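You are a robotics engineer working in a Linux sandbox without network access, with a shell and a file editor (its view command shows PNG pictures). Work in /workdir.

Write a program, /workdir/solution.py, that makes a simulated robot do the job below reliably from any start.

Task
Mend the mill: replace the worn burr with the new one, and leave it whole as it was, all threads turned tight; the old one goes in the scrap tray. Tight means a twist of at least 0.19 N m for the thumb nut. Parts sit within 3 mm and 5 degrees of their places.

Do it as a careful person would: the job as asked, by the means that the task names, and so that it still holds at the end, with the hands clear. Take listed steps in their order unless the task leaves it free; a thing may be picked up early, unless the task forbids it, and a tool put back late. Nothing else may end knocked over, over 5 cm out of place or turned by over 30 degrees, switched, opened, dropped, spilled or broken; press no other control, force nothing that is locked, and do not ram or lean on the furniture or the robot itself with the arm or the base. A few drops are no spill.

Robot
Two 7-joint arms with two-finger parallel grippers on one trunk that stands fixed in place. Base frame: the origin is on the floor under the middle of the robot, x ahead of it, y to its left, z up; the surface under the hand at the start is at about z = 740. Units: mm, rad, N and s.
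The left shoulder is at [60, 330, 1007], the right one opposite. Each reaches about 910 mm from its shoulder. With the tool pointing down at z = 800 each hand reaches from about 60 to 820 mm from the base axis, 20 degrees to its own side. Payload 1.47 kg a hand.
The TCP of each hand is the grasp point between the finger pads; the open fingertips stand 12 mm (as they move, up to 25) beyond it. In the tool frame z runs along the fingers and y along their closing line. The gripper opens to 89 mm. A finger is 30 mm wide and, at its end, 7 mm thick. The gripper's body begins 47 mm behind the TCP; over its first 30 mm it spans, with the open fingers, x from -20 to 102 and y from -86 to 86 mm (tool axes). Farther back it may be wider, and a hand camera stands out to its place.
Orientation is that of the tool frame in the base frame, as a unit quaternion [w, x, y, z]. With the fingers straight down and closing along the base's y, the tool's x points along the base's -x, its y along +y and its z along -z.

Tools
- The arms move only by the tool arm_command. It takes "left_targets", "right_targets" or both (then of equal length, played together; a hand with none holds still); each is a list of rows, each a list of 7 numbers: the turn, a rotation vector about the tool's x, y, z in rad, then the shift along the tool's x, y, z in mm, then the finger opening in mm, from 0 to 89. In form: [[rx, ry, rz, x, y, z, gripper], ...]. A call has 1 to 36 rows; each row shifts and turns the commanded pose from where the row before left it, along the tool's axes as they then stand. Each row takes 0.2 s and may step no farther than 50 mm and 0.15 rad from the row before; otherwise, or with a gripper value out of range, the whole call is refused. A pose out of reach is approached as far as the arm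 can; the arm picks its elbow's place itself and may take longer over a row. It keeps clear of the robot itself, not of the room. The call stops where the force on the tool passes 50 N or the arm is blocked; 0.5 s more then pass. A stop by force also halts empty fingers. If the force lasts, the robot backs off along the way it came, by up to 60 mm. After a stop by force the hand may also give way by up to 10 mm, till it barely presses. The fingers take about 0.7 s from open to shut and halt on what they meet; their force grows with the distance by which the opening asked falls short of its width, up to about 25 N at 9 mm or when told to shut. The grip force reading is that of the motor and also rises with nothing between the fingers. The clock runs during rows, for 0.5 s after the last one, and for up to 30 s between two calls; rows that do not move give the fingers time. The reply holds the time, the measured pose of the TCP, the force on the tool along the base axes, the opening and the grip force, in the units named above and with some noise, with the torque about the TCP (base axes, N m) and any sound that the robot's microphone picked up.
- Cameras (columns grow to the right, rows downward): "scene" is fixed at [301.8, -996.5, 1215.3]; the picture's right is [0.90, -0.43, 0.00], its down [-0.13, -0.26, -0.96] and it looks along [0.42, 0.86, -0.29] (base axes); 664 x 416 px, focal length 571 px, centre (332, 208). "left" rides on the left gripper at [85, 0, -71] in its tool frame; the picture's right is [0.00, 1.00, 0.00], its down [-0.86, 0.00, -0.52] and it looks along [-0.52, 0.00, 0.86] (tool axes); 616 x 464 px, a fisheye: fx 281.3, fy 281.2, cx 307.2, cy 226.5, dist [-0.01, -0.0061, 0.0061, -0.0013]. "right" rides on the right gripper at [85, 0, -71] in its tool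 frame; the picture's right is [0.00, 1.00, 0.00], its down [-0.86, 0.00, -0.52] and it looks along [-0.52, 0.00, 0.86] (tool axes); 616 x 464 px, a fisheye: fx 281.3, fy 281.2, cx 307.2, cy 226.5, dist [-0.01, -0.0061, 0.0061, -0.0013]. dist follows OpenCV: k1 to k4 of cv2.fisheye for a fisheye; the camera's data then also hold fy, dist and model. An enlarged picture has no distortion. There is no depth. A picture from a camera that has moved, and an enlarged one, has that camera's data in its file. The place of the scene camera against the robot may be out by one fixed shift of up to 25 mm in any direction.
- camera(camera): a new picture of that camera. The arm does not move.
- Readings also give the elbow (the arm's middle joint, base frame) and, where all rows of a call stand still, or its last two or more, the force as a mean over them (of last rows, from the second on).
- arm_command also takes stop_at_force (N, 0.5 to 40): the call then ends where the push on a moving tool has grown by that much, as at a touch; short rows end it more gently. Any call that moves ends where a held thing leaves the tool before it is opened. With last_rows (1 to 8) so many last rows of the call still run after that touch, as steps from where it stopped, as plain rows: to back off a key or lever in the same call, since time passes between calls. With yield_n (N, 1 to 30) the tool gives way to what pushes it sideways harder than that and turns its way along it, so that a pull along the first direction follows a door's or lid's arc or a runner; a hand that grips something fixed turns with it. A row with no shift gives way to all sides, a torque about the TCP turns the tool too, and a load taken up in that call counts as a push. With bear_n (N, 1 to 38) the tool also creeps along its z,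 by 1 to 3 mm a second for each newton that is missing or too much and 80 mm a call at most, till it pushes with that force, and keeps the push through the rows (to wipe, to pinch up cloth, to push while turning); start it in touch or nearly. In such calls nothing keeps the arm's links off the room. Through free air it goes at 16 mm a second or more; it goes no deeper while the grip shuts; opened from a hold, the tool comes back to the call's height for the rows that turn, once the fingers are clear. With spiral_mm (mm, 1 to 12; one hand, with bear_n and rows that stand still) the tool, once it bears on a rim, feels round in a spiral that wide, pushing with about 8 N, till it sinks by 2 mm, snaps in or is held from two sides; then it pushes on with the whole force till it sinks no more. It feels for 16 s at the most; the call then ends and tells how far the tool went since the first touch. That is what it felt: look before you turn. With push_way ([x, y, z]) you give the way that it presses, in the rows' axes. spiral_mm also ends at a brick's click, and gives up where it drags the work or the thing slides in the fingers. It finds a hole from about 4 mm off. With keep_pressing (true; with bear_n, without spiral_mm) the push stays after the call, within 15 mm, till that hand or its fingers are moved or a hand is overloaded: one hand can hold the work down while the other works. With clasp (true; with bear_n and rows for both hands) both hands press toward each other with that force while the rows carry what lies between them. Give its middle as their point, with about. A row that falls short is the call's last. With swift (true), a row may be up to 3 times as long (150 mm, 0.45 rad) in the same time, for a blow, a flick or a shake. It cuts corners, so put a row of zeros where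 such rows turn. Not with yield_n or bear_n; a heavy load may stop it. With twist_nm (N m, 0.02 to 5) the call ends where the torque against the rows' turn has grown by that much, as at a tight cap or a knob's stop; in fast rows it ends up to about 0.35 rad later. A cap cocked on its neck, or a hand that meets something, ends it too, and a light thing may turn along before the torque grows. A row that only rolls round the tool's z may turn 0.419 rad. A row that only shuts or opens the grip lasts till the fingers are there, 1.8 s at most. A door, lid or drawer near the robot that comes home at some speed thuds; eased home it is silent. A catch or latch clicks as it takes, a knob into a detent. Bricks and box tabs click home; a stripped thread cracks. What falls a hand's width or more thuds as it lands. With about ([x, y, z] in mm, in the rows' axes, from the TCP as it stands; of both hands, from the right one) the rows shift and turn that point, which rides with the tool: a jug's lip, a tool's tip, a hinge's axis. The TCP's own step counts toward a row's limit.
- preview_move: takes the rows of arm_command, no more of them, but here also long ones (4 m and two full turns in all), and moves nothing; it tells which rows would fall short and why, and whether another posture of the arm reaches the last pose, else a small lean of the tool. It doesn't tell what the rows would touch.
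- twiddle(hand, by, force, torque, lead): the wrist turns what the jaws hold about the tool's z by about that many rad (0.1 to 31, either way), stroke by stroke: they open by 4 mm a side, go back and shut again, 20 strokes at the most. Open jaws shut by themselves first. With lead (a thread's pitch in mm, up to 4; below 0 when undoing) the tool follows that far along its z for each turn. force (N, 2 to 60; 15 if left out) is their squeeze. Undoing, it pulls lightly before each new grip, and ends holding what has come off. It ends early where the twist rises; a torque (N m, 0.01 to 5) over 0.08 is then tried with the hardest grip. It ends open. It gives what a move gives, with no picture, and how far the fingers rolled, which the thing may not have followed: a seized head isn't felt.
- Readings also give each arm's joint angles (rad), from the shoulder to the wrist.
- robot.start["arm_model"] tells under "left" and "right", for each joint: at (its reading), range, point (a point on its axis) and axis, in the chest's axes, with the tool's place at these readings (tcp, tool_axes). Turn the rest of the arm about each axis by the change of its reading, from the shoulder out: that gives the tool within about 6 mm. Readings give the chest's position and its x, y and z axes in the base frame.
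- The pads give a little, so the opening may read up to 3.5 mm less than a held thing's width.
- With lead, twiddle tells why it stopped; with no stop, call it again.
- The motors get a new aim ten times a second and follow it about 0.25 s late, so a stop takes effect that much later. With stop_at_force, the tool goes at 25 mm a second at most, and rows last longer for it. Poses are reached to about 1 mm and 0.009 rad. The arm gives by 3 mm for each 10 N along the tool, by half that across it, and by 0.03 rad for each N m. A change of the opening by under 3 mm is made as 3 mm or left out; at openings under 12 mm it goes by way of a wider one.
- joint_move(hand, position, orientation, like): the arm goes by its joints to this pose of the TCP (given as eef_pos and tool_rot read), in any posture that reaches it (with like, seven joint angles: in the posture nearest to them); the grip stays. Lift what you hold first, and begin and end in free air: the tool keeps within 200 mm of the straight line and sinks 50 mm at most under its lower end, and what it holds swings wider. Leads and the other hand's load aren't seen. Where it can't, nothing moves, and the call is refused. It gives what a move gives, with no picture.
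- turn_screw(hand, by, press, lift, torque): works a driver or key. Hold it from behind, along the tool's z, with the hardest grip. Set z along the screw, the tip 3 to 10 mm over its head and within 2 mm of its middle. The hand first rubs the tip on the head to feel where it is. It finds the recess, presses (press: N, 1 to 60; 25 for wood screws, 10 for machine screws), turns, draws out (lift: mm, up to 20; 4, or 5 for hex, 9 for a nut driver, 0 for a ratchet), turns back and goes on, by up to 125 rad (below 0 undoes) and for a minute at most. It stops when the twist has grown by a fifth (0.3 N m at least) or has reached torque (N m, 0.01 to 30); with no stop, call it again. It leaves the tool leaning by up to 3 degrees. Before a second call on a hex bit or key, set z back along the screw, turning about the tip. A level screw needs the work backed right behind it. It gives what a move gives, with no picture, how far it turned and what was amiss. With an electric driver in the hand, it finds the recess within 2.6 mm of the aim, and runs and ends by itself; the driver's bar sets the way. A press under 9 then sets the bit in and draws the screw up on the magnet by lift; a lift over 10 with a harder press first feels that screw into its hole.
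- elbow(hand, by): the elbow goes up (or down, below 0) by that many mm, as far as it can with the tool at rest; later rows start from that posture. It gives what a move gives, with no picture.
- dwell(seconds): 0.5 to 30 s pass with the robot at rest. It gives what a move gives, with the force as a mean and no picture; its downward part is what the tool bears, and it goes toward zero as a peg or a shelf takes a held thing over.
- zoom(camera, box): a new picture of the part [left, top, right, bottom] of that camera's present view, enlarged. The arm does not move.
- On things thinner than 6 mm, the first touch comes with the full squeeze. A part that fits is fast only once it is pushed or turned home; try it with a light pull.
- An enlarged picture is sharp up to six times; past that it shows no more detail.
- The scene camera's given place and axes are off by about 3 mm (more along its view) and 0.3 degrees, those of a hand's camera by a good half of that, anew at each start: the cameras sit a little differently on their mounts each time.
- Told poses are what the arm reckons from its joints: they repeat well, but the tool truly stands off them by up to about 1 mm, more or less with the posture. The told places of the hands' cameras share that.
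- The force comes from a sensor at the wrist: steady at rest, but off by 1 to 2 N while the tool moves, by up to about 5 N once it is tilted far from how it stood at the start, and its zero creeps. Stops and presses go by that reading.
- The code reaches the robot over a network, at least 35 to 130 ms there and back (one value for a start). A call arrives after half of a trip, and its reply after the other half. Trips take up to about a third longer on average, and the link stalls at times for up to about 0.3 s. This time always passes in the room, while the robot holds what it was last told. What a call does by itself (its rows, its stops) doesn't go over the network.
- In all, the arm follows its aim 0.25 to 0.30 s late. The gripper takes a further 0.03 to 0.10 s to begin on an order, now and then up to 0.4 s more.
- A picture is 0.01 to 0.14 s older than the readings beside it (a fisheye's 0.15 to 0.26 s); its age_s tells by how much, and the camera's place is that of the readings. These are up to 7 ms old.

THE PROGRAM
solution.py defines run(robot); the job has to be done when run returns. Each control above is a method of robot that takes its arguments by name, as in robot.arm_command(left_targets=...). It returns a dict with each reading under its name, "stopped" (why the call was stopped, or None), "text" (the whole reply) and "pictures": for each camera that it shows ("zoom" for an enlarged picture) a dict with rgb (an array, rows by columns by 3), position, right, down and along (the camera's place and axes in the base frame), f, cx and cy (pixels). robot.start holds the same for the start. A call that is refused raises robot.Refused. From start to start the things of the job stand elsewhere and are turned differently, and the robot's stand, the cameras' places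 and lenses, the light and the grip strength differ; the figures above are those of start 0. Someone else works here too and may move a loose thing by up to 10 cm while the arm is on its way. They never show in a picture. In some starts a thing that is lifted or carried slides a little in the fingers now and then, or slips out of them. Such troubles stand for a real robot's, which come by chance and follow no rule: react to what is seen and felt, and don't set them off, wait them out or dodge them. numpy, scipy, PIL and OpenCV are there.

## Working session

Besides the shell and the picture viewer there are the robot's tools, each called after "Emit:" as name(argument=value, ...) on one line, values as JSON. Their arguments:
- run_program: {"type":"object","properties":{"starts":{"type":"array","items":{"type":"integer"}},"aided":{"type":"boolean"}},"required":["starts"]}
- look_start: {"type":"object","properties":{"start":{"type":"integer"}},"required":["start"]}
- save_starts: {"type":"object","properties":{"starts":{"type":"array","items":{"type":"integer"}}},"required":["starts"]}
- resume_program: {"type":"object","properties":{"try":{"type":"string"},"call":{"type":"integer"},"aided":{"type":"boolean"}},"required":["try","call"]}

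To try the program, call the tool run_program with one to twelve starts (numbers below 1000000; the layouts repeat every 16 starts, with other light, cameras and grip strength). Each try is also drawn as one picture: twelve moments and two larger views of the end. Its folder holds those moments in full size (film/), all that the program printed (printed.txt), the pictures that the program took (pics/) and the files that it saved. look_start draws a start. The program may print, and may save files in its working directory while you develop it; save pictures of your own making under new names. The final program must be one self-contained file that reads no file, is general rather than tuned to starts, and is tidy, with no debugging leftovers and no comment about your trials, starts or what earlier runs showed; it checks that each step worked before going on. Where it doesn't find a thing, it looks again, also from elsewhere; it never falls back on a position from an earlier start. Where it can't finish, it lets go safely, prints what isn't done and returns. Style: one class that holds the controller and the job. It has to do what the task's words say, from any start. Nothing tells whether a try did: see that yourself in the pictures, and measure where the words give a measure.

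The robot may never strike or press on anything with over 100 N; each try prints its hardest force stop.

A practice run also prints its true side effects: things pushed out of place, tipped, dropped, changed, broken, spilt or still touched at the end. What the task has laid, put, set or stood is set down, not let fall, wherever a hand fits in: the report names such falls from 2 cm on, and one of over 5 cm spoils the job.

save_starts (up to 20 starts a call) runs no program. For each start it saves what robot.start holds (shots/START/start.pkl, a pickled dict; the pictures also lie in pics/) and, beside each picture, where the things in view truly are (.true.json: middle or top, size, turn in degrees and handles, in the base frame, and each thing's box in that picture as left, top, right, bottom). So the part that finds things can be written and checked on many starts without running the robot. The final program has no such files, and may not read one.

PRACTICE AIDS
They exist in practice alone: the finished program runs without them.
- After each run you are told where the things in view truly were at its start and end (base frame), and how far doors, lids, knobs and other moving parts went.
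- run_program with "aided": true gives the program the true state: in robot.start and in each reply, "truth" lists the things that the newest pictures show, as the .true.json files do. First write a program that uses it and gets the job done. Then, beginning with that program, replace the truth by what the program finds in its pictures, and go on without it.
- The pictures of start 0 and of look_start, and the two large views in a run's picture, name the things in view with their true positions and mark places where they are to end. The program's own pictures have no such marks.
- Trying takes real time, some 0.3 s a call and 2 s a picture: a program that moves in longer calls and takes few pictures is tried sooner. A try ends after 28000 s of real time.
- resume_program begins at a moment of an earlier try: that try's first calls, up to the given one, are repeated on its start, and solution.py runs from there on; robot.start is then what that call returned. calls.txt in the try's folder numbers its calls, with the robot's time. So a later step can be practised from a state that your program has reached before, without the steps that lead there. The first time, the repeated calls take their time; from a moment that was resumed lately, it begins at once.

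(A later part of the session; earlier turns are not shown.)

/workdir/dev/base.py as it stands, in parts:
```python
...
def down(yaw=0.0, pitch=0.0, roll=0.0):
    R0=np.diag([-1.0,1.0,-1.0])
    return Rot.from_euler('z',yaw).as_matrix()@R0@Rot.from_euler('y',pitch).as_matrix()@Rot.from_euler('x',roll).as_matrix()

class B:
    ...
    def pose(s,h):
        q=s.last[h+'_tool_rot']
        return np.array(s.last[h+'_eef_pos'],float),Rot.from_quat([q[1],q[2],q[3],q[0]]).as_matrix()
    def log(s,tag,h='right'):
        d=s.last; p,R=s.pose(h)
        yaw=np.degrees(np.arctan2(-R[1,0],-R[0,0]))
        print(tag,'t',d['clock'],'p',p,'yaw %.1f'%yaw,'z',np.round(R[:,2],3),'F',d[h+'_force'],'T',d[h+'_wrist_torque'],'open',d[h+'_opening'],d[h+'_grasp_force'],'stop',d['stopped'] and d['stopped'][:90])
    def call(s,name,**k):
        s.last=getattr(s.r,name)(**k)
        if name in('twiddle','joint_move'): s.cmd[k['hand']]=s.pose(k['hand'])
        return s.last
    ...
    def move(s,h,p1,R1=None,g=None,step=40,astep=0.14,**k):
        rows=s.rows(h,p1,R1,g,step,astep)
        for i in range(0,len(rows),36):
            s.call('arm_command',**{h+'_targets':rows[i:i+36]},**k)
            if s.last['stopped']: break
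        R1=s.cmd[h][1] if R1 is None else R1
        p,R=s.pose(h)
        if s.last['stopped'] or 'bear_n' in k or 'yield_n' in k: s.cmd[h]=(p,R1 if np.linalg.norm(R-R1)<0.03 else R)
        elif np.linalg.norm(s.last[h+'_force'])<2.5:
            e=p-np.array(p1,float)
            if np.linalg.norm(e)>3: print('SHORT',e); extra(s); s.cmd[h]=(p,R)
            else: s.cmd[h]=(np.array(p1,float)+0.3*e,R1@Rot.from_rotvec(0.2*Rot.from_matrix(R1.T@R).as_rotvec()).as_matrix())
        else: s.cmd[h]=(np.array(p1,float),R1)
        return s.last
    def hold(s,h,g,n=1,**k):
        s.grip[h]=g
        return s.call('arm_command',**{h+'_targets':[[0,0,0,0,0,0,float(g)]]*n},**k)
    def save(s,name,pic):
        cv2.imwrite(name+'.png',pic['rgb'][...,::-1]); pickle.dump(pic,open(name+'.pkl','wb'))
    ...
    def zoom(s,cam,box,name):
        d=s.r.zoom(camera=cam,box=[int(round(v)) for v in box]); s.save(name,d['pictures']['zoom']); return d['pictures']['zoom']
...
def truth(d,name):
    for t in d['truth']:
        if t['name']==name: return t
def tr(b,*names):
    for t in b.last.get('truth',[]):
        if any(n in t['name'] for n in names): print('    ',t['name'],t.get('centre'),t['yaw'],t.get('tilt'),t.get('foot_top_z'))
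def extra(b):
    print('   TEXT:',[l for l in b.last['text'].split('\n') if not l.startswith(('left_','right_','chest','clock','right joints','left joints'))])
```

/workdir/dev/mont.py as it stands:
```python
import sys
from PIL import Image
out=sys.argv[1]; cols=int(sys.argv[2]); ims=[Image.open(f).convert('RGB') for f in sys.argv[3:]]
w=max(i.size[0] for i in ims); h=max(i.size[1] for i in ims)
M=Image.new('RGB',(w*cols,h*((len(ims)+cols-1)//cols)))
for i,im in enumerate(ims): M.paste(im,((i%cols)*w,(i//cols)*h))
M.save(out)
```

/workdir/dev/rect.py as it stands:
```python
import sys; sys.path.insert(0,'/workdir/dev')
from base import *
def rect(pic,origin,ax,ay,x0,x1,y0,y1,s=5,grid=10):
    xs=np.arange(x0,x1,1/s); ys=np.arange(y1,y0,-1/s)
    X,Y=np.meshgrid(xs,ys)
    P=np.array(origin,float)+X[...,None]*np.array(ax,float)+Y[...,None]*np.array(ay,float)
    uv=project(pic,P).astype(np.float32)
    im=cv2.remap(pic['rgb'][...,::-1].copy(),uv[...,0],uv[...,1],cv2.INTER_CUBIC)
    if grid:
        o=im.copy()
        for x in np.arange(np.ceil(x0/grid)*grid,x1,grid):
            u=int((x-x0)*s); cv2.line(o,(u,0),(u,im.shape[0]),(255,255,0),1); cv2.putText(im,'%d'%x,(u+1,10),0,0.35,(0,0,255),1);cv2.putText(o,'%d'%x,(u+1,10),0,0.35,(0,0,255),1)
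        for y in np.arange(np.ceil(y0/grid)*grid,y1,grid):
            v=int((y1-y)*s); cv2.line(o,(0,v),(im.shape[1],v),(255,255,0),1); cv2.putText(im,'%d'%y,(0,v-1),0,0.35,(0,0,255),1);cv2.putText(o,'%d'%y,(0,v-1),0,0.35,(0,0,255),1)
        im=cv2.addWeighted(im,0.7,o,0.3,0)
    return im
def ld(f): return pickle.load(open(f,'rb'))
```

```bash
cd /workdir; d=$(ls -d runs/* | tail -1); cd $d; head -48 printed.txt | cut -c1-170; python3 /workdir/dev/mont.py /tmp/a.png 3 a0z.png a1z.png a3z.png s0.png s1.png s2.png; python3 -c "
from PIL import Image
i=Image.open('/tmp/a.png'); i.crop((0,0,1992,1032)).resize((1494,774)).save('/tmp/a.png')"
```

```text
low t 395.5 p [ 474.4 -379.2  812.1] yaw -90.1 z [ 0.614 -0.004 -0.789] F [0.4, 0.5, -2.9] T [-0.03, 0.18, -0.03] open 7.5 25.1 stop None
     brass hopper [519.0, -379.0, 780.0] -90.0 0 [750.0, 810.0]
down t 397.7 p [ 475.5 -380.3  802.2] yaw -90.2 z [ 0.616 -0.004 -0.787] F [0.3, 0.1, -2.4] T [-0.02, 0.16, -0.02] open 7.5 25.2 stop stopped in row 8 (right hand): the f
     brass hopper [520.0, -379.0, 770.0] -90.0 0 [740.0, 800.0]
open t 399.4 p [ 475.1 -379.7  801.3] yaw -90.2 z [ 0.616 -0.004 -0.787] F [0.6, 0.4, 0.0] T [-0.04, 0.07, -0.04] open 23.9 0.2 stop None
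     brass hopper [520.0, -379.0, 770.0] -90.0 0 [740.0, 800.0]
     brass hopper [520.0, -379.0, 770.0] -90.0 0 [740.0, 800.0]
[ 0.40957602 -0.28678822 -0.8660254 ]
pre t 408.7 p [636.2 -78.5 969.4] yaw -34.9 z [ 0.41  -0.287 -0.866] F [-0.4, 0.0, -0.5] T [-0.02, -0.07, 0.04] open 49.9 0.1 stop None
at t 413.6 p [ 672.6 -104.6  860.2] yaw -35.0 z [ 0.411 -0.285 -0.866] F [-0.4, 0.2, -0.5] T [-0.05, -0.07, 0.02] open 49.9 0.1 stop None
grip t 415.0 p [ 672.3 -104.7  860.4] yaw -34.9 z [ 0.41  -0.287 -0.866] F [-1.0, -1.2, -0.5] T [0.01, -0.13, 0.01] open 22.1 24.7 stop None
lift t 415.8 p [ 672.2 -104.8  862.2] yaw -35.1 z [ 0.408 -0.287 -0.867] F [-0.7, -0.5, -2.7] T [-0.07, -0.05, 0.02] open 22.1 24.9 stop None
     worn burr [680.0, -109.0, 830.0] -90.0 0 [807.0, 853.0]
lift t 417.0 p [ 672.3 -105.   875. ] yaw -34.9 z [ 0.41  -0.287 -0.866] F [-1.1, -0.1, -3.0] T [-0.04, -0.07, 0.02] open 22.1 24.7 stop None
     worn burr [680.0, -110.0, 842.0] -90.0 0 [819.0, 865.0]
lift t 419.0 p [ 672.3 -104.8  900.2] yaw -34.9 z [ 0.41  -0.287 -0.866] F [-0.7, -0.1, -3.0] T [-0.05, -0.09, 0.03] open 22.1 25.1 stop None
     worn burr [680.0, -110.0, 868.0] -90.0 0 [845.0, 891.0]
lift t 421.6 p [ 672.1 -104.8  940.3] yaw -34.9 z [ 0.41  -0.287 -0.866] F [-0.3, 0.0, -2.8] T [-0.02, -0.07, 0.03] open 22.1 24.8 stop None
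     worn burr [680.0, -110.0, 908.0] -90.0 0 [885.0, 931.0]
lift t 424.2 p [ 672.  -104.9  978.6] yaw -34.9 z [ 0.41  -0.287 -0.866] F [-0.3, 0.2, -2.7] T [-0.04, -0.04, 0.03] open 22.1 24.7 stop None
     worn burr [680.0, -110.0, 946.0] -90.0 0 [923.0, 969.0]
low t 428.5 p [574.7 273.5 809.7] yaw -35.0 z [ 0.411 -0.285 -0.866] F [-0.2, -0.2, -2.2] T [0.02, -0.02, 0.04] open 22.1 24.7 stop None
     worn burr [582.0, 268.0, 778.0] -90.0 0 [754.0, 801.0]
down t 430.7 p [575.6 272.8 799.3] yaw -35.0 z [ 0.412 -0.286 -0.865] F [-0.1, -0.4, -1.1] T [-0.09, -0.07, 0.04] open 22.1 25.1 stop stopped in row 8 (left hand): the fo
     worn burr [583.0, 268.0, 767.0] -90.0 0 [744.0, 790.0]
     worn burr [582.0, 268.0, 767.0] -90.0 0 [744.0, 790.0]
     scrap None -121.0 None None
     scrap tray [583.0, 268.0, 752.0] -121.0 0 [740.0, 765.0]
[ 0.49240388  0.08682409 -0.8660254 ]
pre t 441.2 p [ 585.7 -282.3  898.3] yaw -170.1 z [ 0.494  0.094 -0.865] F [0.3, 0.3, 0.2] T [-0.05, 0.05, -0.02] open 49.9 0.1 stop None
at t 442.8 p [ 646.3 -272.1  794.4] yaw -170.1 z [ 0.494  0.094 -0.865] F [0.4, 0.4, 0.4] T [-0.05, 0.07, -0.01] open 49.9 0.0 stop None
grip t 444.0 p [ 645.8 -272.   794.9] yaw -170.0 z [ 0.492  0.092 -0.866] F [0.8, -0.6, 0.6] T [-0.05, 0.11, 0.0] open 21.3 24.8 stop None
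     new burr [655.0, -270.0, 763.0] -21.0 0 [740.0, 786.0]
up t 445.6 p [ 645.8 -272.4  980. ] yaw -170.1 z [ 0.492  0.093 -0.865] F [0.5, 0.2, -2.0] T [-0.04, 0.09, -0.02] open 21.3 24.6 stop None
     new burr [655.0, -270.0, 948.0] -22.0 1 [925.0, 972.0]
over t 448.0 p [ 671.1 -113.1  979.9] yaw -170.1 z [ 0.492  0.093 -0.865] F [0.3, 0.4, -2.1] T [-0.05, 0.08, -0.02] open 21.3 24.9 stop None
     new burr [681.0, -111.0, 948.0] -22.0 1 [925.0, 971.0]
try 4 t 451.4 p [ 675.2 -110.   964. ] yaw -169.8 z [ 0.494  0.091 -0.865] F [0.4, 0.1, 0.2] T [-0.06, 0.1, -0.02] open 21.3 24.7 stop stopped in row 6 (right hand): the 
     new burr [684.0, -108.0, 932.0] -22.0 0 [909.0, 955.0]
     new burr [683.0, -110.0, 937.0] -22.0 0 [914.0, 960.0]
try 3 t 457.1 p [ 672.3 -111.7  924. ] yaw -169.8 z [ 0.492  0.092 -0.866] F [-3.2, 0.5, -0.9] T [-0.02, 0.13, -0.01] open 20.8 25.1 stop stopped in row 18 (right hand): 
     new burr [681.0, -110.0, 892.0] -26.0 3 [867.0, 917.0]
     new burr [684.0, -110.0, 937.0] -26.0 4 [912.0, 963.0]
try 2 t 463.3 p [ 672.9 -111.4  928.1] yaw -169.8 z [ 0.492  0.091 -0.866] F [-0.1, 0.3, -2.1] T [-0.04, 0.1, -0.01] open 20.8 24.2 stop stopped in row 16 (right hand): t
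     new burr [681.0, -110.0, 895.0] -26.0 4 [870.0, 921.0]
     new burr [683.0, -110.0, 937.0] -26.0 5 [911.0, 963.0]
try 1 t 469.9 p [ 672.1 -111.6  924.3] yaw -169.8 z [ 0.492  0.091 -0.866] F [0.1, 0.8, -2.1] T [-0.03, 0.06, -0.02] open 20.8 25.0 stop stopped in row 18 (right hand): t
     new burr [681.0, -110.0, 891.0] -26.0 3 [866.0, 916.0]
```

View /tmp/a.png

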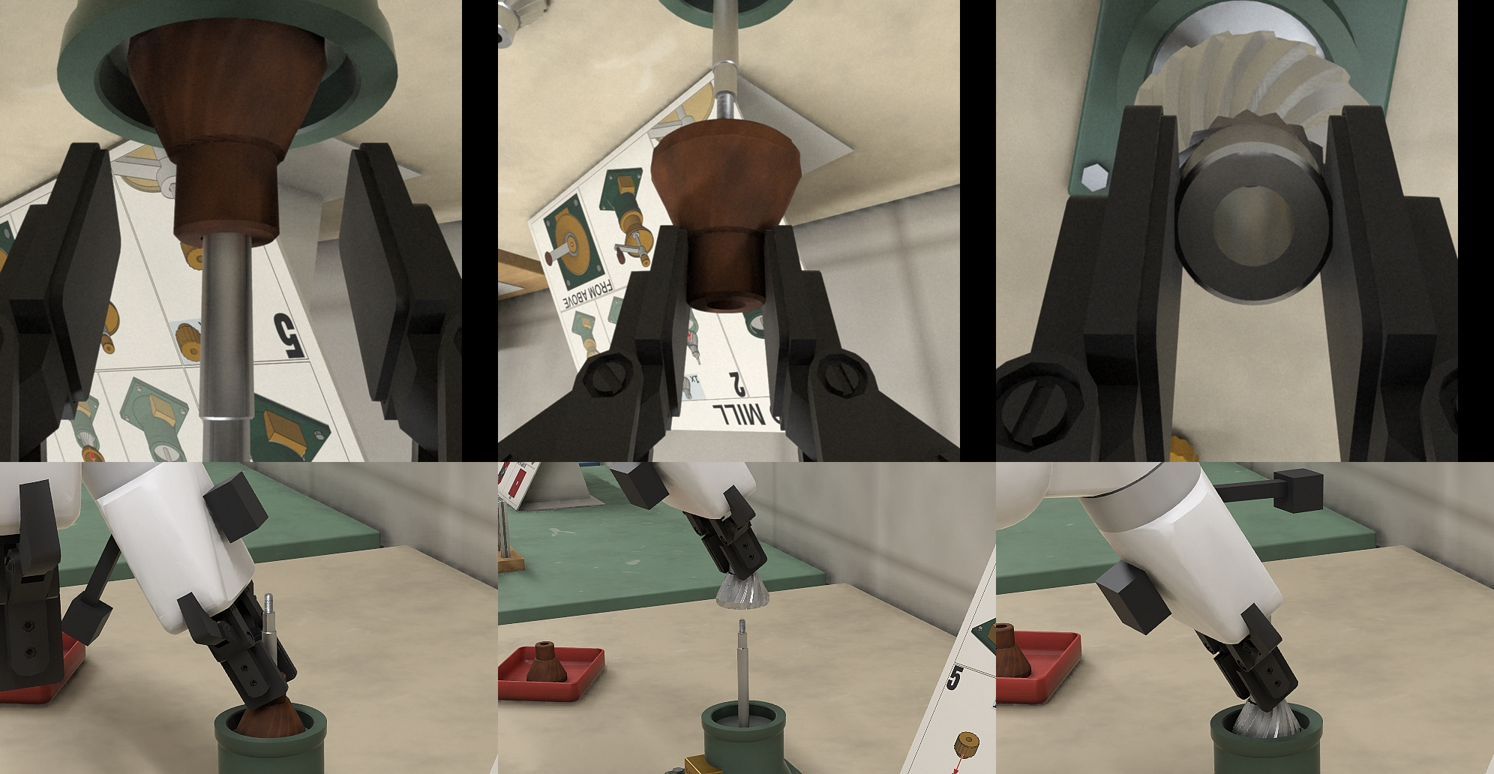

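```bash
cd /workdir
tail -2 runs/006_start0/calls.txt
cat > dev/e6.py <<'E'
def run(robot):
    b=B(robot)
    M=np.array([680,-110,0.])
    a=np.radians(38)
    H=down(-np.pi/2,0,a)
    if H[0,2]<0: H=down(-np.pi/2,0,-a)
    z=H[:,2]
    b.move('right',[520,-250,1000],down(-np.pi/2),g=24)
    P=np.array([520,-379,0.])
    off=np.array([-44,0,57.])-z*3
    tcp=P+[0,0,740]+off+[-1,0,0]
    b.move('right',tcp-z*60+[0,0,60],H)
    b.move('right',tcp-z*60,H)
    b.move('right',tcp,H,step=5,stop_at_force=5); b.log('at')
    b.hold('right',0,1); b.log('grip'); tr(b,'hopper')
    b.move('right',tcp+[0,0,185],H); b.log('up'); tr(b,'hopper')
    t=truth(b.last,'brass hopper'); off=b.pose('right')[0]-np.array(t['centre'])+[0,0,30]
    b.move('right',M+off+[0,0,925],H)
    for dx,dy in ((5,0),(0,3),(-2,0),(0,0)):
        b.move('right',M+off+[dx,dy,835],H)
        b.move('right',M+off+[dx,dy,803],H,step=3,stop_at_force=8); b.log('try %d %d'%(dx,dy)); tr(b,'hopper','new')
    b.hold('right',24,1); tr(b,'hopper')
    b.move('right',b.cmd['right'][0]-z*60,H); tr(b,'hopper')
    Y=down(-np.pi/2)
    b.move('right',[540,-150,980],Y,g=45)
    C=np.array([500.8,-200.7,0])
    b.move('right',C+[0,0,900],Y)
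    b.move('right',C+[0,0,766.5],Y); b.hold('right',0,1); b.log('grip')
    b.move('right',C+[0,0,945],Y); tr(b,'crank')
    b.move('right',M+[0,0,945],Y); tr(b,'crank')
    for dx,dy,dw in ((2.5,0,0),(0,1.5,0),(0,0,0.25),(0,0,0.1),(0,0,0)):
        Yw=down(-np.pi/2+dw)
        b.move('right',M+[dx,dy,942],Yw)
        b.move('right',M+[dx,dy,903],Yw,step=3,stop_at_force=6); b.log('try %.1f %.1f %.2f'%(dx,dy,dw)); tr(b,'crank')
        if dx or dy or dw: b.move('right',M+[dx,dy,942],Yw,step=10)
    b.hold('right',45,1); tr(b,'crank')
    b.move('right',M+[0,0,960],Y)
    N=np.array([520.4,-110,0.])
    b.move('right',N+[0,0,960],down())
    b.move('right',N+[0,0,767],down()); b.hold('right',0,1); b.log('grip')
    b.move('right',N+[0,0,960],down())
    b.move('right',M+[0,0,960],down()); tr(b,'nut')
    b.move('right',M+[0,0,942],down()); tr(b,'nut')
    b.move('right',M+[0,0,922],down(),step=2,stop_at_force=5); b.log('on'); tr(b,'nut')
    b.call('twiddle',hand='right',by=31,force=15,lead=1.0,torque=0.25); b.log('tw'); extra(b); tr(b,'nut','crank')
    b.call('twiddle',hand='right',by=31,force=15,lead=1.0,torque=0.25); b.log('tw'); extra(b); tr(b,'nut','crank')
    b.zoom('scene',[240,160,360,235],'s2')
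E
cat dev/base.py dev/e6.py > solution.py
```

```text
138 490.6 s arm_command
139 491.9 s arm_command
```

Emit:
resume_program(try="006_start0", call=139, aided=true)

```text
start 0: the program ran to its end; ended at 587 s after 52 calls; force stops 0; side effects: none; picture: runs/007_start0/film.png
truly, at the start (base frame, mm): new burr middle [655.0, -271.0, 763.0], turned -21.0 degrees; brass hopper middle [680.0, -110.0, 839.0], turned -90.0 degrees; mill crank middle [680.0, -153.0, 902.0], turned -90.0 degrees; thumb nut middle [680.0, -110.0, 905.0], turned -90.0 degrees; worn burr middle [680.0, -110.0, 828.0], turned -90.0 degrees; scrap top [583.0, 268.0, 744.0], turned -121.0 degrees
truly, at the end (base frame, mm): new burr middle [680.0, -110.0, 828.0], turned -27.0 degrees; brass hopper middle [680.0, -111.0, 839.0], turned -90.0 degrees; mill crank middle [605.0, -268.0, 759.0], turned -27.0 degrees; thumb nut middle [781.0, -218.0, 748.0], turned 150.0 degrees; worn burr middle [582.0, 268.0, 767.0], turned -90.0 degrees; scrap top [583.0, 268.0, 744.0], turned -121.0 degrees; scrap tray middle [583.0, 268.0, 752.0], turned -121.0 degrees
ts end (1 is at the shoulder); short by 31.0 mm and 0.017 rad)']
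SHORT [-81.4 -41.1  37.2]
   TEXT: ['right hand out of reach, approached as far as the arm can: row 2 (row 2: joint 6 at its end (1 is at the shoulder); short by 4.0 mm and 0.017 rad)']
try 0.0 0.0 0.00 t 550.9 p [ 598.6 -151.1  940.2] yaw -89.1 z [ 0.076  0.026 -0.997] F [-0.1, 0.3, -0.6] T [-0.01, 0.0, 0.0] open 23.9 25.2 stop None
     mill crank [601.0, -194.0, 932.0] -88.0 5 [911.0, 953.0]
     mill crank [606.0, -257.0, 761.0] -16.0 4 [741.0, 782.0]
SHORT [-81.3 -41.2 -19.7]
   TEXT: ['right hand out of reach, approached as far as the arm can: row 1 (row 1: joint 6 at its end (1 is at the shoulder); short by 31.0 mm and 0.035 rad)']
grip t 558.4 p [ 520.6 -109.3  766.4] yaw -0.2 z [ 0.004 -0.    -1.   ] F [0.0, 0.3, 0.2] T [-0.02, 0.0, 0.0] open 25.2 24.7 stop None
SHORT [-125.4   -0.2    0.4]
   TEXT: ['right hand out of reach, approached as far as the arm can: row 1 (row 1: joint 6 at its end (1 is at the shoulder); short by 6.0 mm and 0.0 rad)']
     thumb nut [554.0, -110.0, 942.0] 78.0 0 [934.0, 951.0]
SHORT [-1.236e+02 -1.000e-01  1.700e+01]
   TEXT: ['right hand out of reach, approached as far as the arm can: row 1 (row 1: joint 6 at its end (1 is at the shoulder); short by 30.0 mm and 0.0 rad)']
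     thumb nut [556.0, -110.0, 941.0] 78.0 0 [933.0, 950.0]
SHORT [-119.4   -1.7   34. ]
   TEXT: ['right hand out of reach, approached as far as the arm can: row 3 (row 3: joint 6 at its end (1 is at the shoulder); short by 4.0 mm and 0.0 rad)']
on t 564.2 p [ 560.6 -111.7  956. ] yaw -0.1 z [ 0.01   0.006 -1.   ] F [0.1, 0.4, -0.3] T [-0.07, 0.03, 0.0] open 25.2 24.9 stop None
     thumb nut [560.0, -112.0, 938.0] 78.0 0 [929.0, 947.0]
tw t 584.9 p [ 560.4 -111.3  951.9] yaw -164.9 z [ 0.014  0.002 -1.   ] F [0.1, 0.3, 0.1] T [-0.05, 0.03, 0.01] open 0.0 20.7 stop the grip shut on nothing
   TEXT: ['heard: thud', 'fingers rolled: 2.443', 'strokes: 2', 'stopped: the grip shut on nothing']
     mill crank [605.0, -268.0, 759.0] -27.0 0 [740.0, 778.0]
     thumb nut [781.0, -218.0, 748.0] 150.0 0 [740.0, 757.0]
tw t 587.0 p [ 560.4 -111.3  951.9] yaw -164.9 z [ 0.014  0.002 -1.   ] F [0.1, 0.2, 0.2] T [-0.03, 0.02, 0.0] open 0.0 20.3 stop the jaws are shut, and hold nothing
   TEXT: ['fingers rolled: 0.0', 'strokes: 0', 'stopped: the jaws are shut, and hold nothing']
     mill crank [605.0, -268.0, 759.0] -27.0 0 [740.0, 778.0]
     thumb nut [781.0, -218.0, 748.0] 150.0 0 [740.0, 757.0]
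```

```bash
cd /workdir; d=$(ls -d runs/* | tail -1); cd $d; head -28 printed.txt | cut -c1-170
```

```text
at t 500.7 p [ 473.8 -379.1  799.4] yaw -89.8 z [ 0.615  0.001 -0.788] F [0.3, 0.5, 0.2] T [-0.04, 0.05, -0.04] open 23.7 0.1 stop None
grip t 501.7 p [ 474.4 -379.2  800.8] yaw -89.9 z [ 0.618  0.002 -0.786] F [2.1, 0.2, 2.8] T [0.03, -0.04, -0.06] open 7.5 24.3 stop None
     brass hopper [518.0, -379.0, 770.0] -90.0 1 [740.0, 801.0]
up t 504.6 p [ 474.3 -379.7  985.3] yaw -89.6 z [ 0.613  0.005 -0.79 ] F [0.3, 0.4, -2.9] T [-0.03, 0.17, -0.04] open 7.5 25.4 stop None
     brass hopper [518.0, -379.0, 954.0] -90.0 0 [924.0, 984.0]
try 5 0 t 511.9 p [ 641.6 -111.1  877.2] yaw -90.0 z [ 0.615  0.    -0.789] F [0.2, 0.6, -2.0] T [-0.04, 0.15, -0.05] open 7.5 24.6 stop stopped in row 10 (right hand): t
     new burr [680.0, -110.0, 828.0] -27.0 0 [805.0, 851.0]
     brass hopper [685.0, -111.0, 847.0] -90.0 0 [817.0, 877.0]
try 0 3 t 515.8 p [ 636.2 -108.3  869.1] yaw -90.0 z [ 0.614  0.001 -0.789] F [0.0, 0.3, -1.6] T [0.0, 0.15, -0.02] open 7.5 24.7 stop stopped in row 11 (right hand): the
     new burr [680.0, -110.0, 828.0] -27.0 0 [805.0, 851.0]
     brass hopper [680.0, -108.0, 839.0] -90.0 0 [809.0, 869.0]
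try -2 0 t 519.6 p [ 634.8 -109.8  869.2] yaw -90.1 z [ 0.614  0.001 -0.789] F [0.0, 0.5, -2.2] T [-0.03, 0.12, -0.04] open 7.5 25.2 stop stopped in row 11 (right hand): 
     new burr [680.0, -110.0, 828.0] -27.0 0 [805.0, 851.0]
     brass hopper [679.0, -110.0, 839.0] -90.0 0 [809.0, 869.0]
try 0 0 t 523.5 p [ 636.6 -111.1  869.1] yaw -90.1 z [ 0.616  0.001 -0.787] F [0.2, 0.4, -2.2] T [-0.03, 0.13, -0.02] open 7.5 25.2 stop stopped in row 11 (right hand): t
     new burr [680.0, -110.0, 828.0] -27.0 0 [805.0, 851.0]
     brass hopper [680.0, -111.0, 839.0] -90.0 0 [809.0, 869.0]
     brass hopper [680.0, -111.0, 839.0] -90.0 0 [809.0, 869.0]
     brass hopper [680.0, -111.0, 839.0] -90.0 0 [809.0, 869.0]
grip t 531.1 p [ 500.4 -200.9  766.3] yaw -90.2 z [-0.003  0.    -1.   ] F [0.2, 0.5, 0.5] T [-0.06, 0.0, 0.01] open 23.9 25.4 stop None
     mill crank [501.0, -244.0, 937.0] -89.0 0 [917.0, 956.0]
SHORT [-99.4 -50.6  -1.1]
   TEXT: ['right hand out of reach, approached as far as the arm can: row 3 (row 3: joint 6 at its end (1 is at the shoulder); short by 11.0 mm and 0.0 rad)']
     mill crank [581.0, -204.0, 937.0] -89.0 0 [918.0, 956.0]
SHORT [-101.5  -49.3    2. ]
   TEXT: ['right hand out of reach, approached as far as the arm can: row 1 (row 1: joint 6 at its end (1 is at the shoulder); short by 37.0 mm and 0.0 rad)']
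SHORT [-95.2 -47.8  41. ]
   TEXT: ['right hand out of reach, approached as far as the arm can: row 2 (row 2: joint 6 at its end (1 is at the shoulder); short by 4.0 mm and 0.017 rad)']
```

```bash
cd /workdir; cat > dev/e7.py <<'E'
def run(robot):
    print(robot.start['text'])
E
cat dev/base.py dev/e7.py > solution.py; sed -n '140,162p' runs/007_start0/calls.txt | tr '\n' ';'; ls runs/007_start0/film; python3 -c "
from PIL import Image
i=Image.open('runs/007_start0/film.png'); print(i.size)"
```

```text
140 494.7 s arm_command;141 496.4 s arm_command;142 497.8 s arm_command;143 500.7 s arm_command;144 501.7 s arm_command;145 504.6 s arm_command;146 507.5 s arm_command;147 509.5 s arm_command;148 511.9 s arm_command;149 512.7 s arm_command;150 515.8 s arm_command;151 516.5 s arm_command;152 519.6 s arm_command;153 520.4 s arm_command;154 523.5 s arm_command;155 524.6 s arm_command;156 525.6 s arm_command;157 527.4 s arm_command;158 528.5 s arm_command;159 529.9 s arm_command;160 531.1 s arm_command;161 533.4 s arm_command;162 535.0 s arm_command;00_391s.png
01_414s.png
02_414s.png
03_438s.png
04_463s.png
05_488s.png
06_488s.png
07_516s.png
08_543s.png
09_585s.png
10_585s.png
11_587s.png
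(1280, 1000)
```

View /workdir/runs/007_start0/film.png

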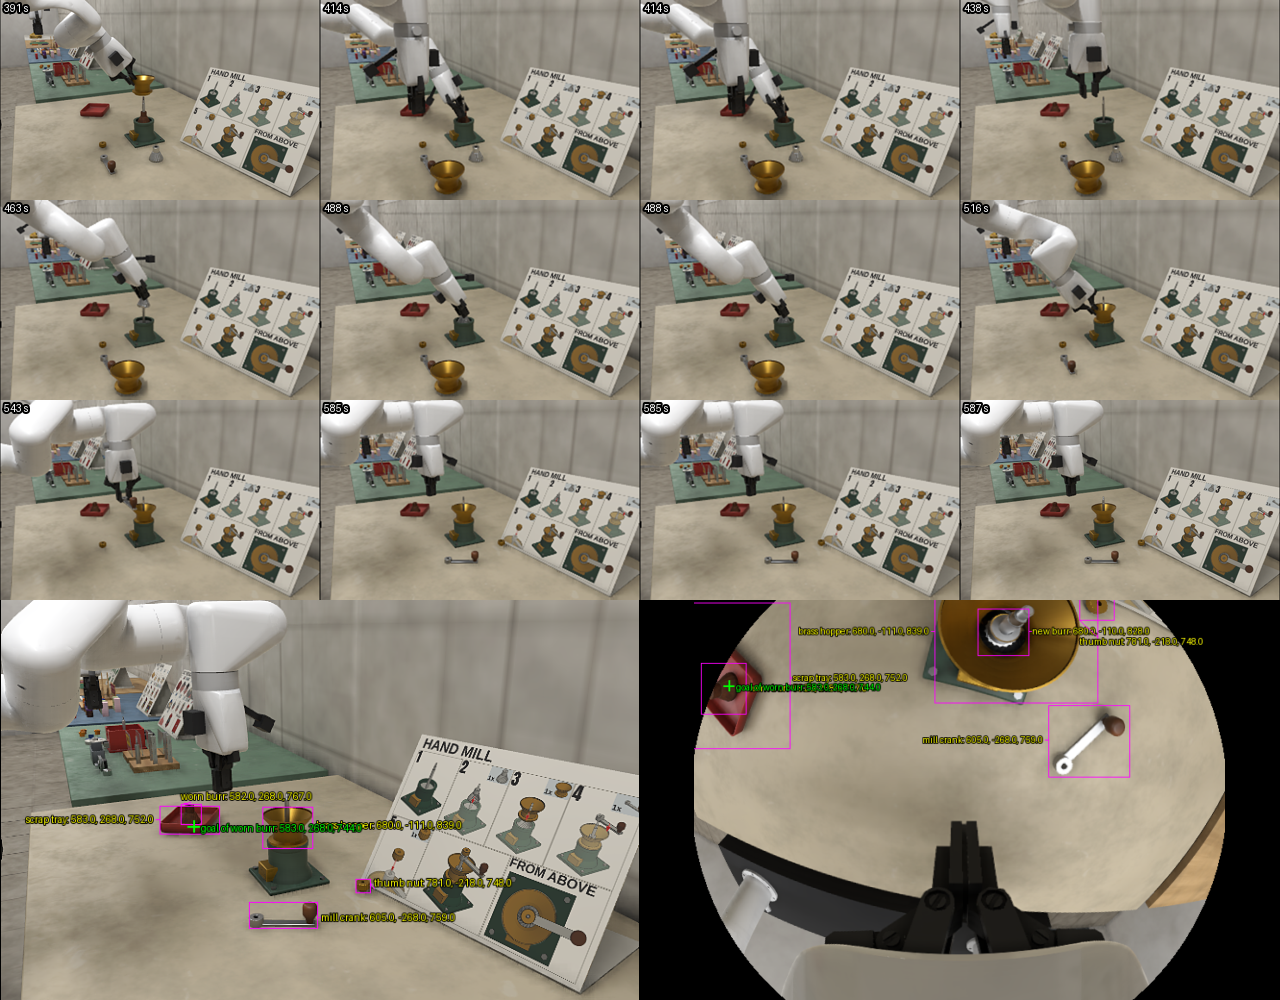

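```bash
cd /workdir
sed -i "s/'stop',d\['stopped'\] and/'q',np.round(d[h+'_joint angles'],1).tolist(),'stop',d['stopped'] and/; s/print('SHORT',e); extra(s); s.cmd\[h\]=(p,R)/print('SHORT',e); extra(s); s.log('short',h); raise RuntimeError('short')/" dev/base.py
cat > dev/e6.py <<'E'
import time
def run(robot):
    b=B(robot); b.log('start')
    M=np.array([680,-110,0.])
    Y=down(-np.pi/2)
    b.move('right',[540,-150,1020],Y,g=45); b.log('pre')
    q=Rot.from_matrix(Y).as_quat()
    b.call('joint_move',hand='right',position=[480,-200,1050],orientation=[q[3],q[0],q[1],q[2]],like=[0.5,-0.3,-0.2,1.7,-0.1,1.5,-1.0]); b.log('jm'); extra(b)
    C=np.array([500.8,-200.7,0])
    b.move('right',C+[0,0,900],Y)
    b.move('right',C+[0,0,766.5],Y); b.hold('right',0,1); b.log('grip')
    b.move('right',C+[0,0,945],Y); tr(b,'crank')
    b.move('right',M+[0,0,945],Y); tr(b,'crank')
    for dx,dy,dw in ((0,0,0.25),(0,0,0.1),(0,1.5,0),(2.0,0,0),(0,0,0)):
        Yw=down(-np.pi/2+dw)
        b.move('right',M+[dx,dy,942],Yw)
        b.move('right',M+[dx,dy,903],Yw,step=3,stop_at_force=5); b.log('try %.1f %.1f %.2f'%(dx,dy,dw)); tr(b,'crank')
        if dx or dy or dw: b.move('right',M+[dx,dy,942],Yw,step=10)
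    b.hold('right',45,1); tr(b,'crank')
    b.move('right',M+[0,0,960],Y)
    N=np.array([520.4,-110,0.])
    b.move('right',N+[0,0,960],down())
    b.move('right',N+[0,0,767],down()); b.hold('right',0,1); b.log('grip')
    b.move('right',N+[0,0,960],down())
    b.move('right',M+[0,0,960],down()); tr(b,'nut')
    b.move('right',M+[0,0,942],down()); tr(b,'nut')
    b.move('right',M+[0,0,922],down(),step=2,stop_at_force=5); b.log('on'); tr(b,'nut')
    b.call('twiddle',hand='right',by=31,force=15,lead=1.0,torque=0.25); b.log('tw'); extra(b); tr(b,'nut','crank')
    b.call('twiddle',hand='right',by=31,force=15,lead=1.0,torque=0.25); b.log('tw'); extra(b); tr(b,'nut','crank')
    b.zoom('scene',[240,160,360,235],'s2')
E
cat dev/base.py dev/e6.py > solution.py
```

```text
(no output)
```

Emit:
resume_program(try="007_start0", call=156, aided=true)

```text
start 0: the program ran to its end; ended at 705 s after 33 calls; force stops 0; side effects: none; picture: runs/008_start0/film.png
truly, at the start (base frame, mm): new burr middle [655.0, -271.0, 763.0], turned -21.0 degrees; brass hopper middle [680.0, -110.0, 839.0], turned -90.0 degrees; mill crank middle [680.0, -153.0, 902.0], turned -90.0 degrees; thumb nut middle [680.0, -110.0, 905.0], turned -90.0 degrees; worn burr middle [680.0, -110.0, 828.0], turned -90.0 degrees; scrap top [583.0, 268.0, 744.0], turned -121.0 degrees
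truly, at the end (base frame, mm): new burr middle [680.0, -110.0, 828.0], turned -27.0 degrees; brass hopper middle [680.0, -111.0, 839.0], turned -90.0 degrees; mill crank middle [680.0, -153.0, 902.0], turned -90.0 degrees; thumb nut middle [680.0, -110.0, 906.0], turned 97.0 degrees; worn burr middle [582.0, 268.0, 767.0], turned -90.0 degrees; scrap top [583.0, 268.0, 744.0], turned -121.0 degrees; scrap tray middle [583.0, 268.0, 752.0], turned -121.0 degrees; leaflet middle [930.0, -376.0, 873.0], turned -77.0 degrees
ight hand): the force on the tool changed by as much as was asked; the
     mill crank [685.0, -153.0, 902.0] -83.0 1 [882.0, 921.0]
try 0.0 1.5 0.00 t 557.8 p [ 680.5 -108.7  909.6] yaw -89.9 z [-0.001 -0.001 -1.   ] F [-0.3, 0.0, 0.5] T [0.01, 0.0, 0.0] open 23.9 24.4 q [0.4, 0.7, -0.2, 1.2, 0.1, 1.3, -1.3] stop stopped in row 13 (right hand): the force on the tool changed by as much as was asked; the
     mill crank [681.0, -153.0, 902.0] -88.0 0 [883.0, 921.0]
try 2.0 0.0 0.00 t 562.4 p [ 681.8 -110.   922.6] yaw -89.9 z [ 0.  0. -1.] F [-0.3, 0.4, 0.2] T [-0.04, 0.01, 0.01] open 23.9 25.2 q [0.4, 0.7, -0.2, 1.1, 0.1, 1.3, -1.3] stop stopped in row 10 (right hand): the force on the tool changed by as much as was asked; the
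     mill crank [683.0, -154.0, 915.0] -88.0 0 [895.0, 934.0]
try 0.0 0.0 0.00 t 567.6 p [ 680.  -109.1  909.6] yaw -89.9 z [ 0.  0. -1.] F [0.2, 1.2, 0.8] T [-0.02, 0.02, 0.01] open 23.9 25.0 q [0.4, 0.7, -0.2, 1.2, 0.1, 1.2, -1.3] stop stopped in row 14 (right hand): the force on the tool changed by as much as was asked; the
     mill crank [681.0, -153.0, 902.0] -88.0 1 [882.0, 921.0]
     mill crank [680.0, -154.0, 899.0] -90.0 4 [876.0, 922.0]
grip t 575.5 p [ 519.8 -110.8  766.8] yaw -0.1 z [ 0.004 -0.002 -1.   ] F [0.0, 0.3, 0.3] T [-0.07, 0.02, 0.01] open 25.2 25.3 q [0.4, 0.4, 0.1, 2.1, -0.1, 0.6, -2.7] stop None
     thumb nut [681.0, -111.0, 940.0] 77.0 1 [932.0, 949.0]
     thumb nut [681.0, -110.0, 924.0] 77.0 1 [915.0, 932.0]
on t 582.1 p [ 680.1 -110.1  930.1] yaw 0.1 z [-0.002  0.002 -1.   ] F [0.6, 0.6, 0.3] T [-0.09, 0.02, 0.04] open 25.2 24.7 q [0.3, 0.7, 0.0, 1.1, -0.0, 1.3, -2.8] stop stopped in row 10 (right hand): the force on the tool changed by as much as was asked; the
     thumb nut [680.0, -110.0, 911.0] 76.0 0 [903.0, 920.0]
tw t 645.1 p [ 680.3 -110.2  927.4] yaw 49.5 z [ 0.012  0.008 -1.   ] F [-0.2, 0.2, 0.4] T [-0.03, -0.02, 0.0] open 38.0 0.1 q [0.6, 0.7, -0.4, 1.2, 0.3, 1.3, 2.5] stop None
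   TEXT: ['fingers rolled: 21.118', 'strokes: 7']
     mill crank [680.0, -154.0, 899.0] -90.0 4 [876.0, 922.0]
     thumb nut [680.0, -110.0, 908.0] -62.0 0 [900.0, 917.0]
tw t 704.9 p [ 680.1 -110.   925.5] yaw 29.4 z [ 0.018 -0.006 -1.   ] F [-0.4, 0.3, 0.6] T [-0.05, -0.06, 0.0] open 35.9 0.0 q [0.6, 0.7, -0.4, 1.2, 0.3, 1.3, 2.8] stop None
   TEXT: ['fingers rolled: 16.057', 'strokes: 6']
     mill crank [680.0, -153.0, 902.0] -90.0 0 [883.0, 921.0]
     thumb nut [680.0, -110.0, 906.0] 97.0 0 [897.0, 914.0]
```

```bash
cd /workdir; d=$(ls -d runs/* | tail -1); cd $d; head -20 printed.txt | cut -c1-220
```

```text
start t 525.6 p [ 599.1 -111.5  916.2] yaw -90.1 z [ 0.616  0.001 -0.787] F [0.5, 0.7, 0.4] T [-0.06, 0.08, -0.07] open 23.9 0.0 q [-1.8, -0.8, 1.8, 1.7, -2.2, -0.6, 1.3] stop None
pre t 529.1 p [ 539.9 -149.4 1019.3] yaw -89.7 z [-0.001  0.001 -1.   ] F [0.2, 0.2, 0.3] T [-0.03, 0.04, 0.0] open 45.2 0.1 q [-2.7, -0.8, 2.9, 0.7, -3.0, -1.6, 1.9] stop None
jm t 535.1 p [ 480.1 -199.2 1049.9] yaw -90.0 z [ 0.001 -0.004 -1.   ] F [0.1, 0.2, 0.2] T [-0.03, 0.02, 0.01] open 45.2 0.1 q [0.5, -0.1, -0.2, 2.0, -0.0, 1.3, -1.2] stop None
   TEXT: []
grip t 539.2 p [ 500.3 -200.3  766.6] yaw -90.0 z [-0.003  0.    -1.   ] F [-0.1, 0.3, 0.2] T [-0.04, 0.01, -0.01] open 23.9 24.8 q [0.5, 0.3, -0.2, 2.3, 0.1, 0.5, -1.4] stop None
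     mill crank [501.0, -245.0, 937.0] -88.0 0 [918.0, 956.0]
     mill crank [681.0, -155.0, 937.0] -89.0 0 [918.0, 956.0]
try 0.0 0.0 0.25 t 546.6 p [ 680.1 -109.5  916.3] yaw -75.8 z [ 0.004  0.005 -1.   ] F [1.1, 1.1, -2.7] T [-0.02, 0.0, -0.01] open 23.9 24.3 q [0.4, 0.7, -0.2, 1.2, 0.1, 1.3, -1.5] stop stopped in row 12 (right hand): th
     mill crank [692.0, -152.0, 908.0] -74.0 1 [888.0, 928.0]
try 0.0 0.0 0.10 t 552.3 p [ 679.9 -109.2  909.8] yaw -84.1 z [ 0.003  0.006 -1.   ] F [2.5, 3.0, 0.1] T [0.0, -0.01, 0.01] open 23.9 25.1 q [0.4, 0.7, -0.2, 1.2, 0.1, 1.2, -1.4] stop stopped in row 14 (right hand): the 
     mill crank [685.0, -153.0, 902.0] -83.0 1 [882.0, 921.0]
try 0.0 1.5 0.00 t 557.8 p [ 680.5 -108.7  909.6] yaw -89.9 z [-0.001 -0.001 -1.   ] F [-0.3, 0.0, 0.5] T [0.01, 0.0, 0.0] open 23.9 24.4 q [0.4, 0.7, -0.2, 1.2, 0.1, 1.3, -1.3] stop stopped in row 13 (right hand): the f
     mill crank [681.0, -153.0, 902.0] -88.0 0 [883.0, 921.0]
try 2.0 0.0 0.00 t 562.4 p [ 681.8 -110.   922.6] yaw -89.9 z [ 0.  0. -1.] F [-0.3, 0.4, 0.2] T [-0.04, 0.01, 0.01] open 23.9 25.2 q [0.4, 0.7, -0.2, 1.1, 0.1, 1.3, -1.3] stop stopped in row 10 (right hand): the force o
     mill crank [683.0, -154.0, 915.0] -88.0 0 [895.0, 934.0]
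try 0.0 0.0 0.00 t 567.6 p [ 680.  -109.1  909.6] yaw -89.9 z [ 0.  0. -1.] F [0.2, 1.2, 0.8] T [-0.02, 0.02, 0.01] open 23.9 25.0 q [0.4, 0.7, -0.2, 1.2, 0.1, 1.2, -1.3] stop stopped in row 14 (right hand): the force on
     mill crank [681.0, -153.0, 902.0] -88.0 1 [882.0, 921.0]
     mill crank [680.0, -154.0, 899.0] -90.0 4 [876.0, 922.0]
grip t 575.5 p [ 519.8 -110.8  766.8] yaw -0.1 z [ 0.004 -0.002 -1.   ] F [0.0, 0.3, 0.3] T [-0.07, 0.02, 0.01] open 25.2 25.3 q [0.4, 0.4, 0.1, 2.1, -0.1, 0.6, -2.7] stop None
     thumb nut [681.0, -111.0, 940.0] 77.0 1 [932.0, 949.0]
```

```bash
cd /workdir; tail -2 runs/008_start0/calls.txt
cat > dev/e8.py <<'E'
def run(robot):
    b=B(robot); b.log('start')
    b.call('twiddle',hand='right',by=31,force=15,lead=1.0,torque=0.25); b.log('tw'); extra(b); tr(b,'nut','crank')
    p,R=b.pose('right')
    yaw=np.arctan2(-R[1,0],-R[0,0]); j7=b.last['right_joint angles'][6]
    b.call('arm_command',right_targets=[[0,0,-j7/10,0,0,0,38]]*10); b.log('mid')
    b.hold('right',0,1); b.hold('right',0,4); b.log('grip'); tr(b,'nut','crank')
    for i in range(14):
        b.call('arm_command',right_targets=[[0,0,-0.02,0,0,0,0]]+[[0,0,0,0,0,0,0]]*4); print(i,b.last['right_wrist_torque'],b.last['right_joint angles'][6],truth(b.last,'thumb nut')['yaw'],truth(b.last,'mill crank')['yaw'])
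    for i in range(30):
        b.call('arm_command',right_targets=[[0,0,0.03,0,0,0,0]]+[[0,0,0,0,0,0,0]]*4); print(i,b.last['right_wrist_torque'],b.last['right_joint angles'][6],truth(b.last,'thumb nut')['yaw'],truth(b.last,'mill crank')['yaw']); 
        if 'heard' in b.last['text']: extra(b)
        if abs(b.last['right_wrist_torque'][2])>0.7: break
    b.hold('right',40,1)
E
cat dev/base.py dev/e8.py > solution.py
```

```text
188 704.9 s twiddle
189 705.0 s zoom
```

Emit:
resume_program(try="008_start0", call=188, aided=true)

```text
start 0: the program ran to its end; ended at 801 s after 49 calls; force stops 0; side effects: none; picture: runs/009_start0/film.png
truly, at the start (base frame, mm): new burr middle [655.0, -271.0, 763.0], turned -21.0 degrees; brass hopper middle [680.0, -110.0, 839.0], turned -90.0 degrees; mill crank middle [680.0, -153.0, 902.0], turned -90.0 degrees; thumb nut middle [680.0, -110.0, 905.0], turned -90.0 degrees; worn burr middle [680.0, -110.0, 828.0], turned -90.0 degrees; scrap top [583.0, 268.0, 744.0], turned -121.0 degrees
truly, at the end (base frame, mm): new burr middle [680.0, -110.0, 828.0], turned -27.0 degrees; brass hopper middle [680.0, -111.0, 839.0], turned -90.0 degrees; mill crank middle [679.0, -153.0, 902.0], turned -92.0 degrees; thumb nut middle [680.0, -110.0, 905.0], turned 67.0 degrees; worn burr middle [582.0, 268.0, 767.0], turned -90.0 degrees; scrap top [583.0, 268.0, 744.0], turned -121.0 degrees; scrap tray middle [583.0, 268.0, 752.0], turned -121.0 degrees; leaflet middle [930.0, -376.0, 873.0], turned -77.0 degrees
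d for
   TEXT: ['fingers rolled: 0.175', 'strokes: 2', 'stopped: the twist at the wrist rose to the torque asked for']
     mill crank [680.0, -153.0, 902.0] -90.0 0 [883.0, 921.0]
     thumb nut [680.0, -110.0, 905.0] 80.0 0 [897.0, 914.0]
mid t 727.4 p [ 679.5 -110.5  925. ] yaw -158.6 z [ 0.02   0.004 -1.   ] F [-0.5, 0.5, 0.6] T [-0.08, -0.07, -0.01] open 35.9 0.1 q [0.3, 0.7, 0.1, 1.2, -0.1, 1.2, 0.0] stop None
grip t 729.9 p [ 679.5 -110.3  925. ] yaw -158.6 z [ 0.02   0.004 -1.   ] F [-0.9, 0.5, 0.9] T [-0.13, -0.14, -0.04] open 25.2 25.1 q [0.3, 0.7, 0.1, 1.2, -0.1, 1.2, 0.0] stop None
     mill crank [680.0, -153.0, 902.0] -90.0 0 [883.0, 921.0]
     thumb nut [680.0, -110.0, 905.0] 80.0 0 [897.0, 914.0]
0 [-0.09, -0.09, -0.1] -0.01 81.0 -90.0
1 [-0.01, -0.15, -0.1] -0.031 82.0 -90.0
2 [-0.05, -0.05, -0.14] -0.047 83.0 -90.0
3 [-0.01, -0.05, -0.08] -0.07 84.0 -90.0
4 [0.06, 0.05, -0.1] -0.089 86.0 -90.0
5 [-0.08, -0.09, -0.05] -0.105 87.0 -90.0
6 [-0.06, -0.01, -0.05] -0.127 88.0 -90.0
7 [-0.05, -0.07, -0.04] -0.143 89.0 -90.0
8 [-0.08, -0.08, -0.03] -0.166 90.0 -90.0
9 [-0.01, -0.06, -0.06] -0.182 91.0 -90.0
10 [0.05, 0.11, -0.04] -0.199 93.0 -90.0
11 [-0.08, -0.01, -0.04] -0.218 94.0 -90.0
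12 [-0.02, -0.03, -0.01] -0.237 95.0 -90.0
13 [-0.06, -0.02, -0.01] -0.257 97.0 -90.0
0 [-0.05, -0.02, -0.01] -0.232 95.0 -90.0
1 [-0.04, 0.02, 0.0] -0.208 94.0 -90.0
2 [0.0, 0.04, 0.0] -0.176 94.0 -90.0
3 [-0.04, -0.01, -0.03] -0.147 94.0 -90.0
4 [-0.04, -0.04, -0.02] -0.12 94.0 -90.0
5 [-0.08, 0.0, 0.01] -0.093 92.0 -90.0
6 [-0.15, -0.12, 0.05] -0.065 91.0 -90.0
7 [-0.13, -0.1, 0.05] -0.031 89.0 -90.0
8 [0.03, 0.05, 0.04] -0.009 88.0 -90.0
9 [0.01, -0.03, 0.05] 0.019 87.0 -90.0
10 [0.0, -0.09, 0.06] 0.047 85.0 -90.0
11 [-0.05, 0.07, 0.12] 0.079 84.0 -90.0
12 [0.02, 0.13, 0.12] 0.101 83.0 -90.0
13 [0.01, -0.13, 0.15] 0.133 81.0 -90.0
14 [-0.13, -0.02, 0.2] 0.162 80.0 -90.0
15 [0.05, -0.15, 0.18] 0.187 79.0 -90.0
16 [-0.05, 0.16, 0.14] 0.215 77.0 -91.0
17 [-0.12, -0.12, 0.25] 0.243 76.0 -91.0
18 [0.1, -0.08, 0.19] 0.271 74.0 -91.0
19 [0.0, -0.01, 0.22] 0.3 73.0 -91.0
20 [-0.09, 0.17, 0.23] 0.326 72.0 -91.0
21 [-0.08, -0.02, 0.34] 0.354 70.0 -91.0
22 [-0.09, 0.15, 0.29] 0.38 69.0 -91.0
23 [-0.06, 0.12, 0.25] 0.41 68.0 -91.0
24 [0.03, -0.08, 0.28] 0.442 68.0 -91.0
25 [-0.02, -0.1, 0.27] 0.468 68.0 -91.0
26 [-0.09, -0.06, 0.26] 0.497 67.0 -92.0
27 [0.05, -0.1, 0.23] 0.525 67.0 -92.0
28 [-0.03, 0.06, 0.22] 0.559 67.0 -92.0
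29 [-0.06, -0.07, 0.23] 0.583 67.0 -92.0
```

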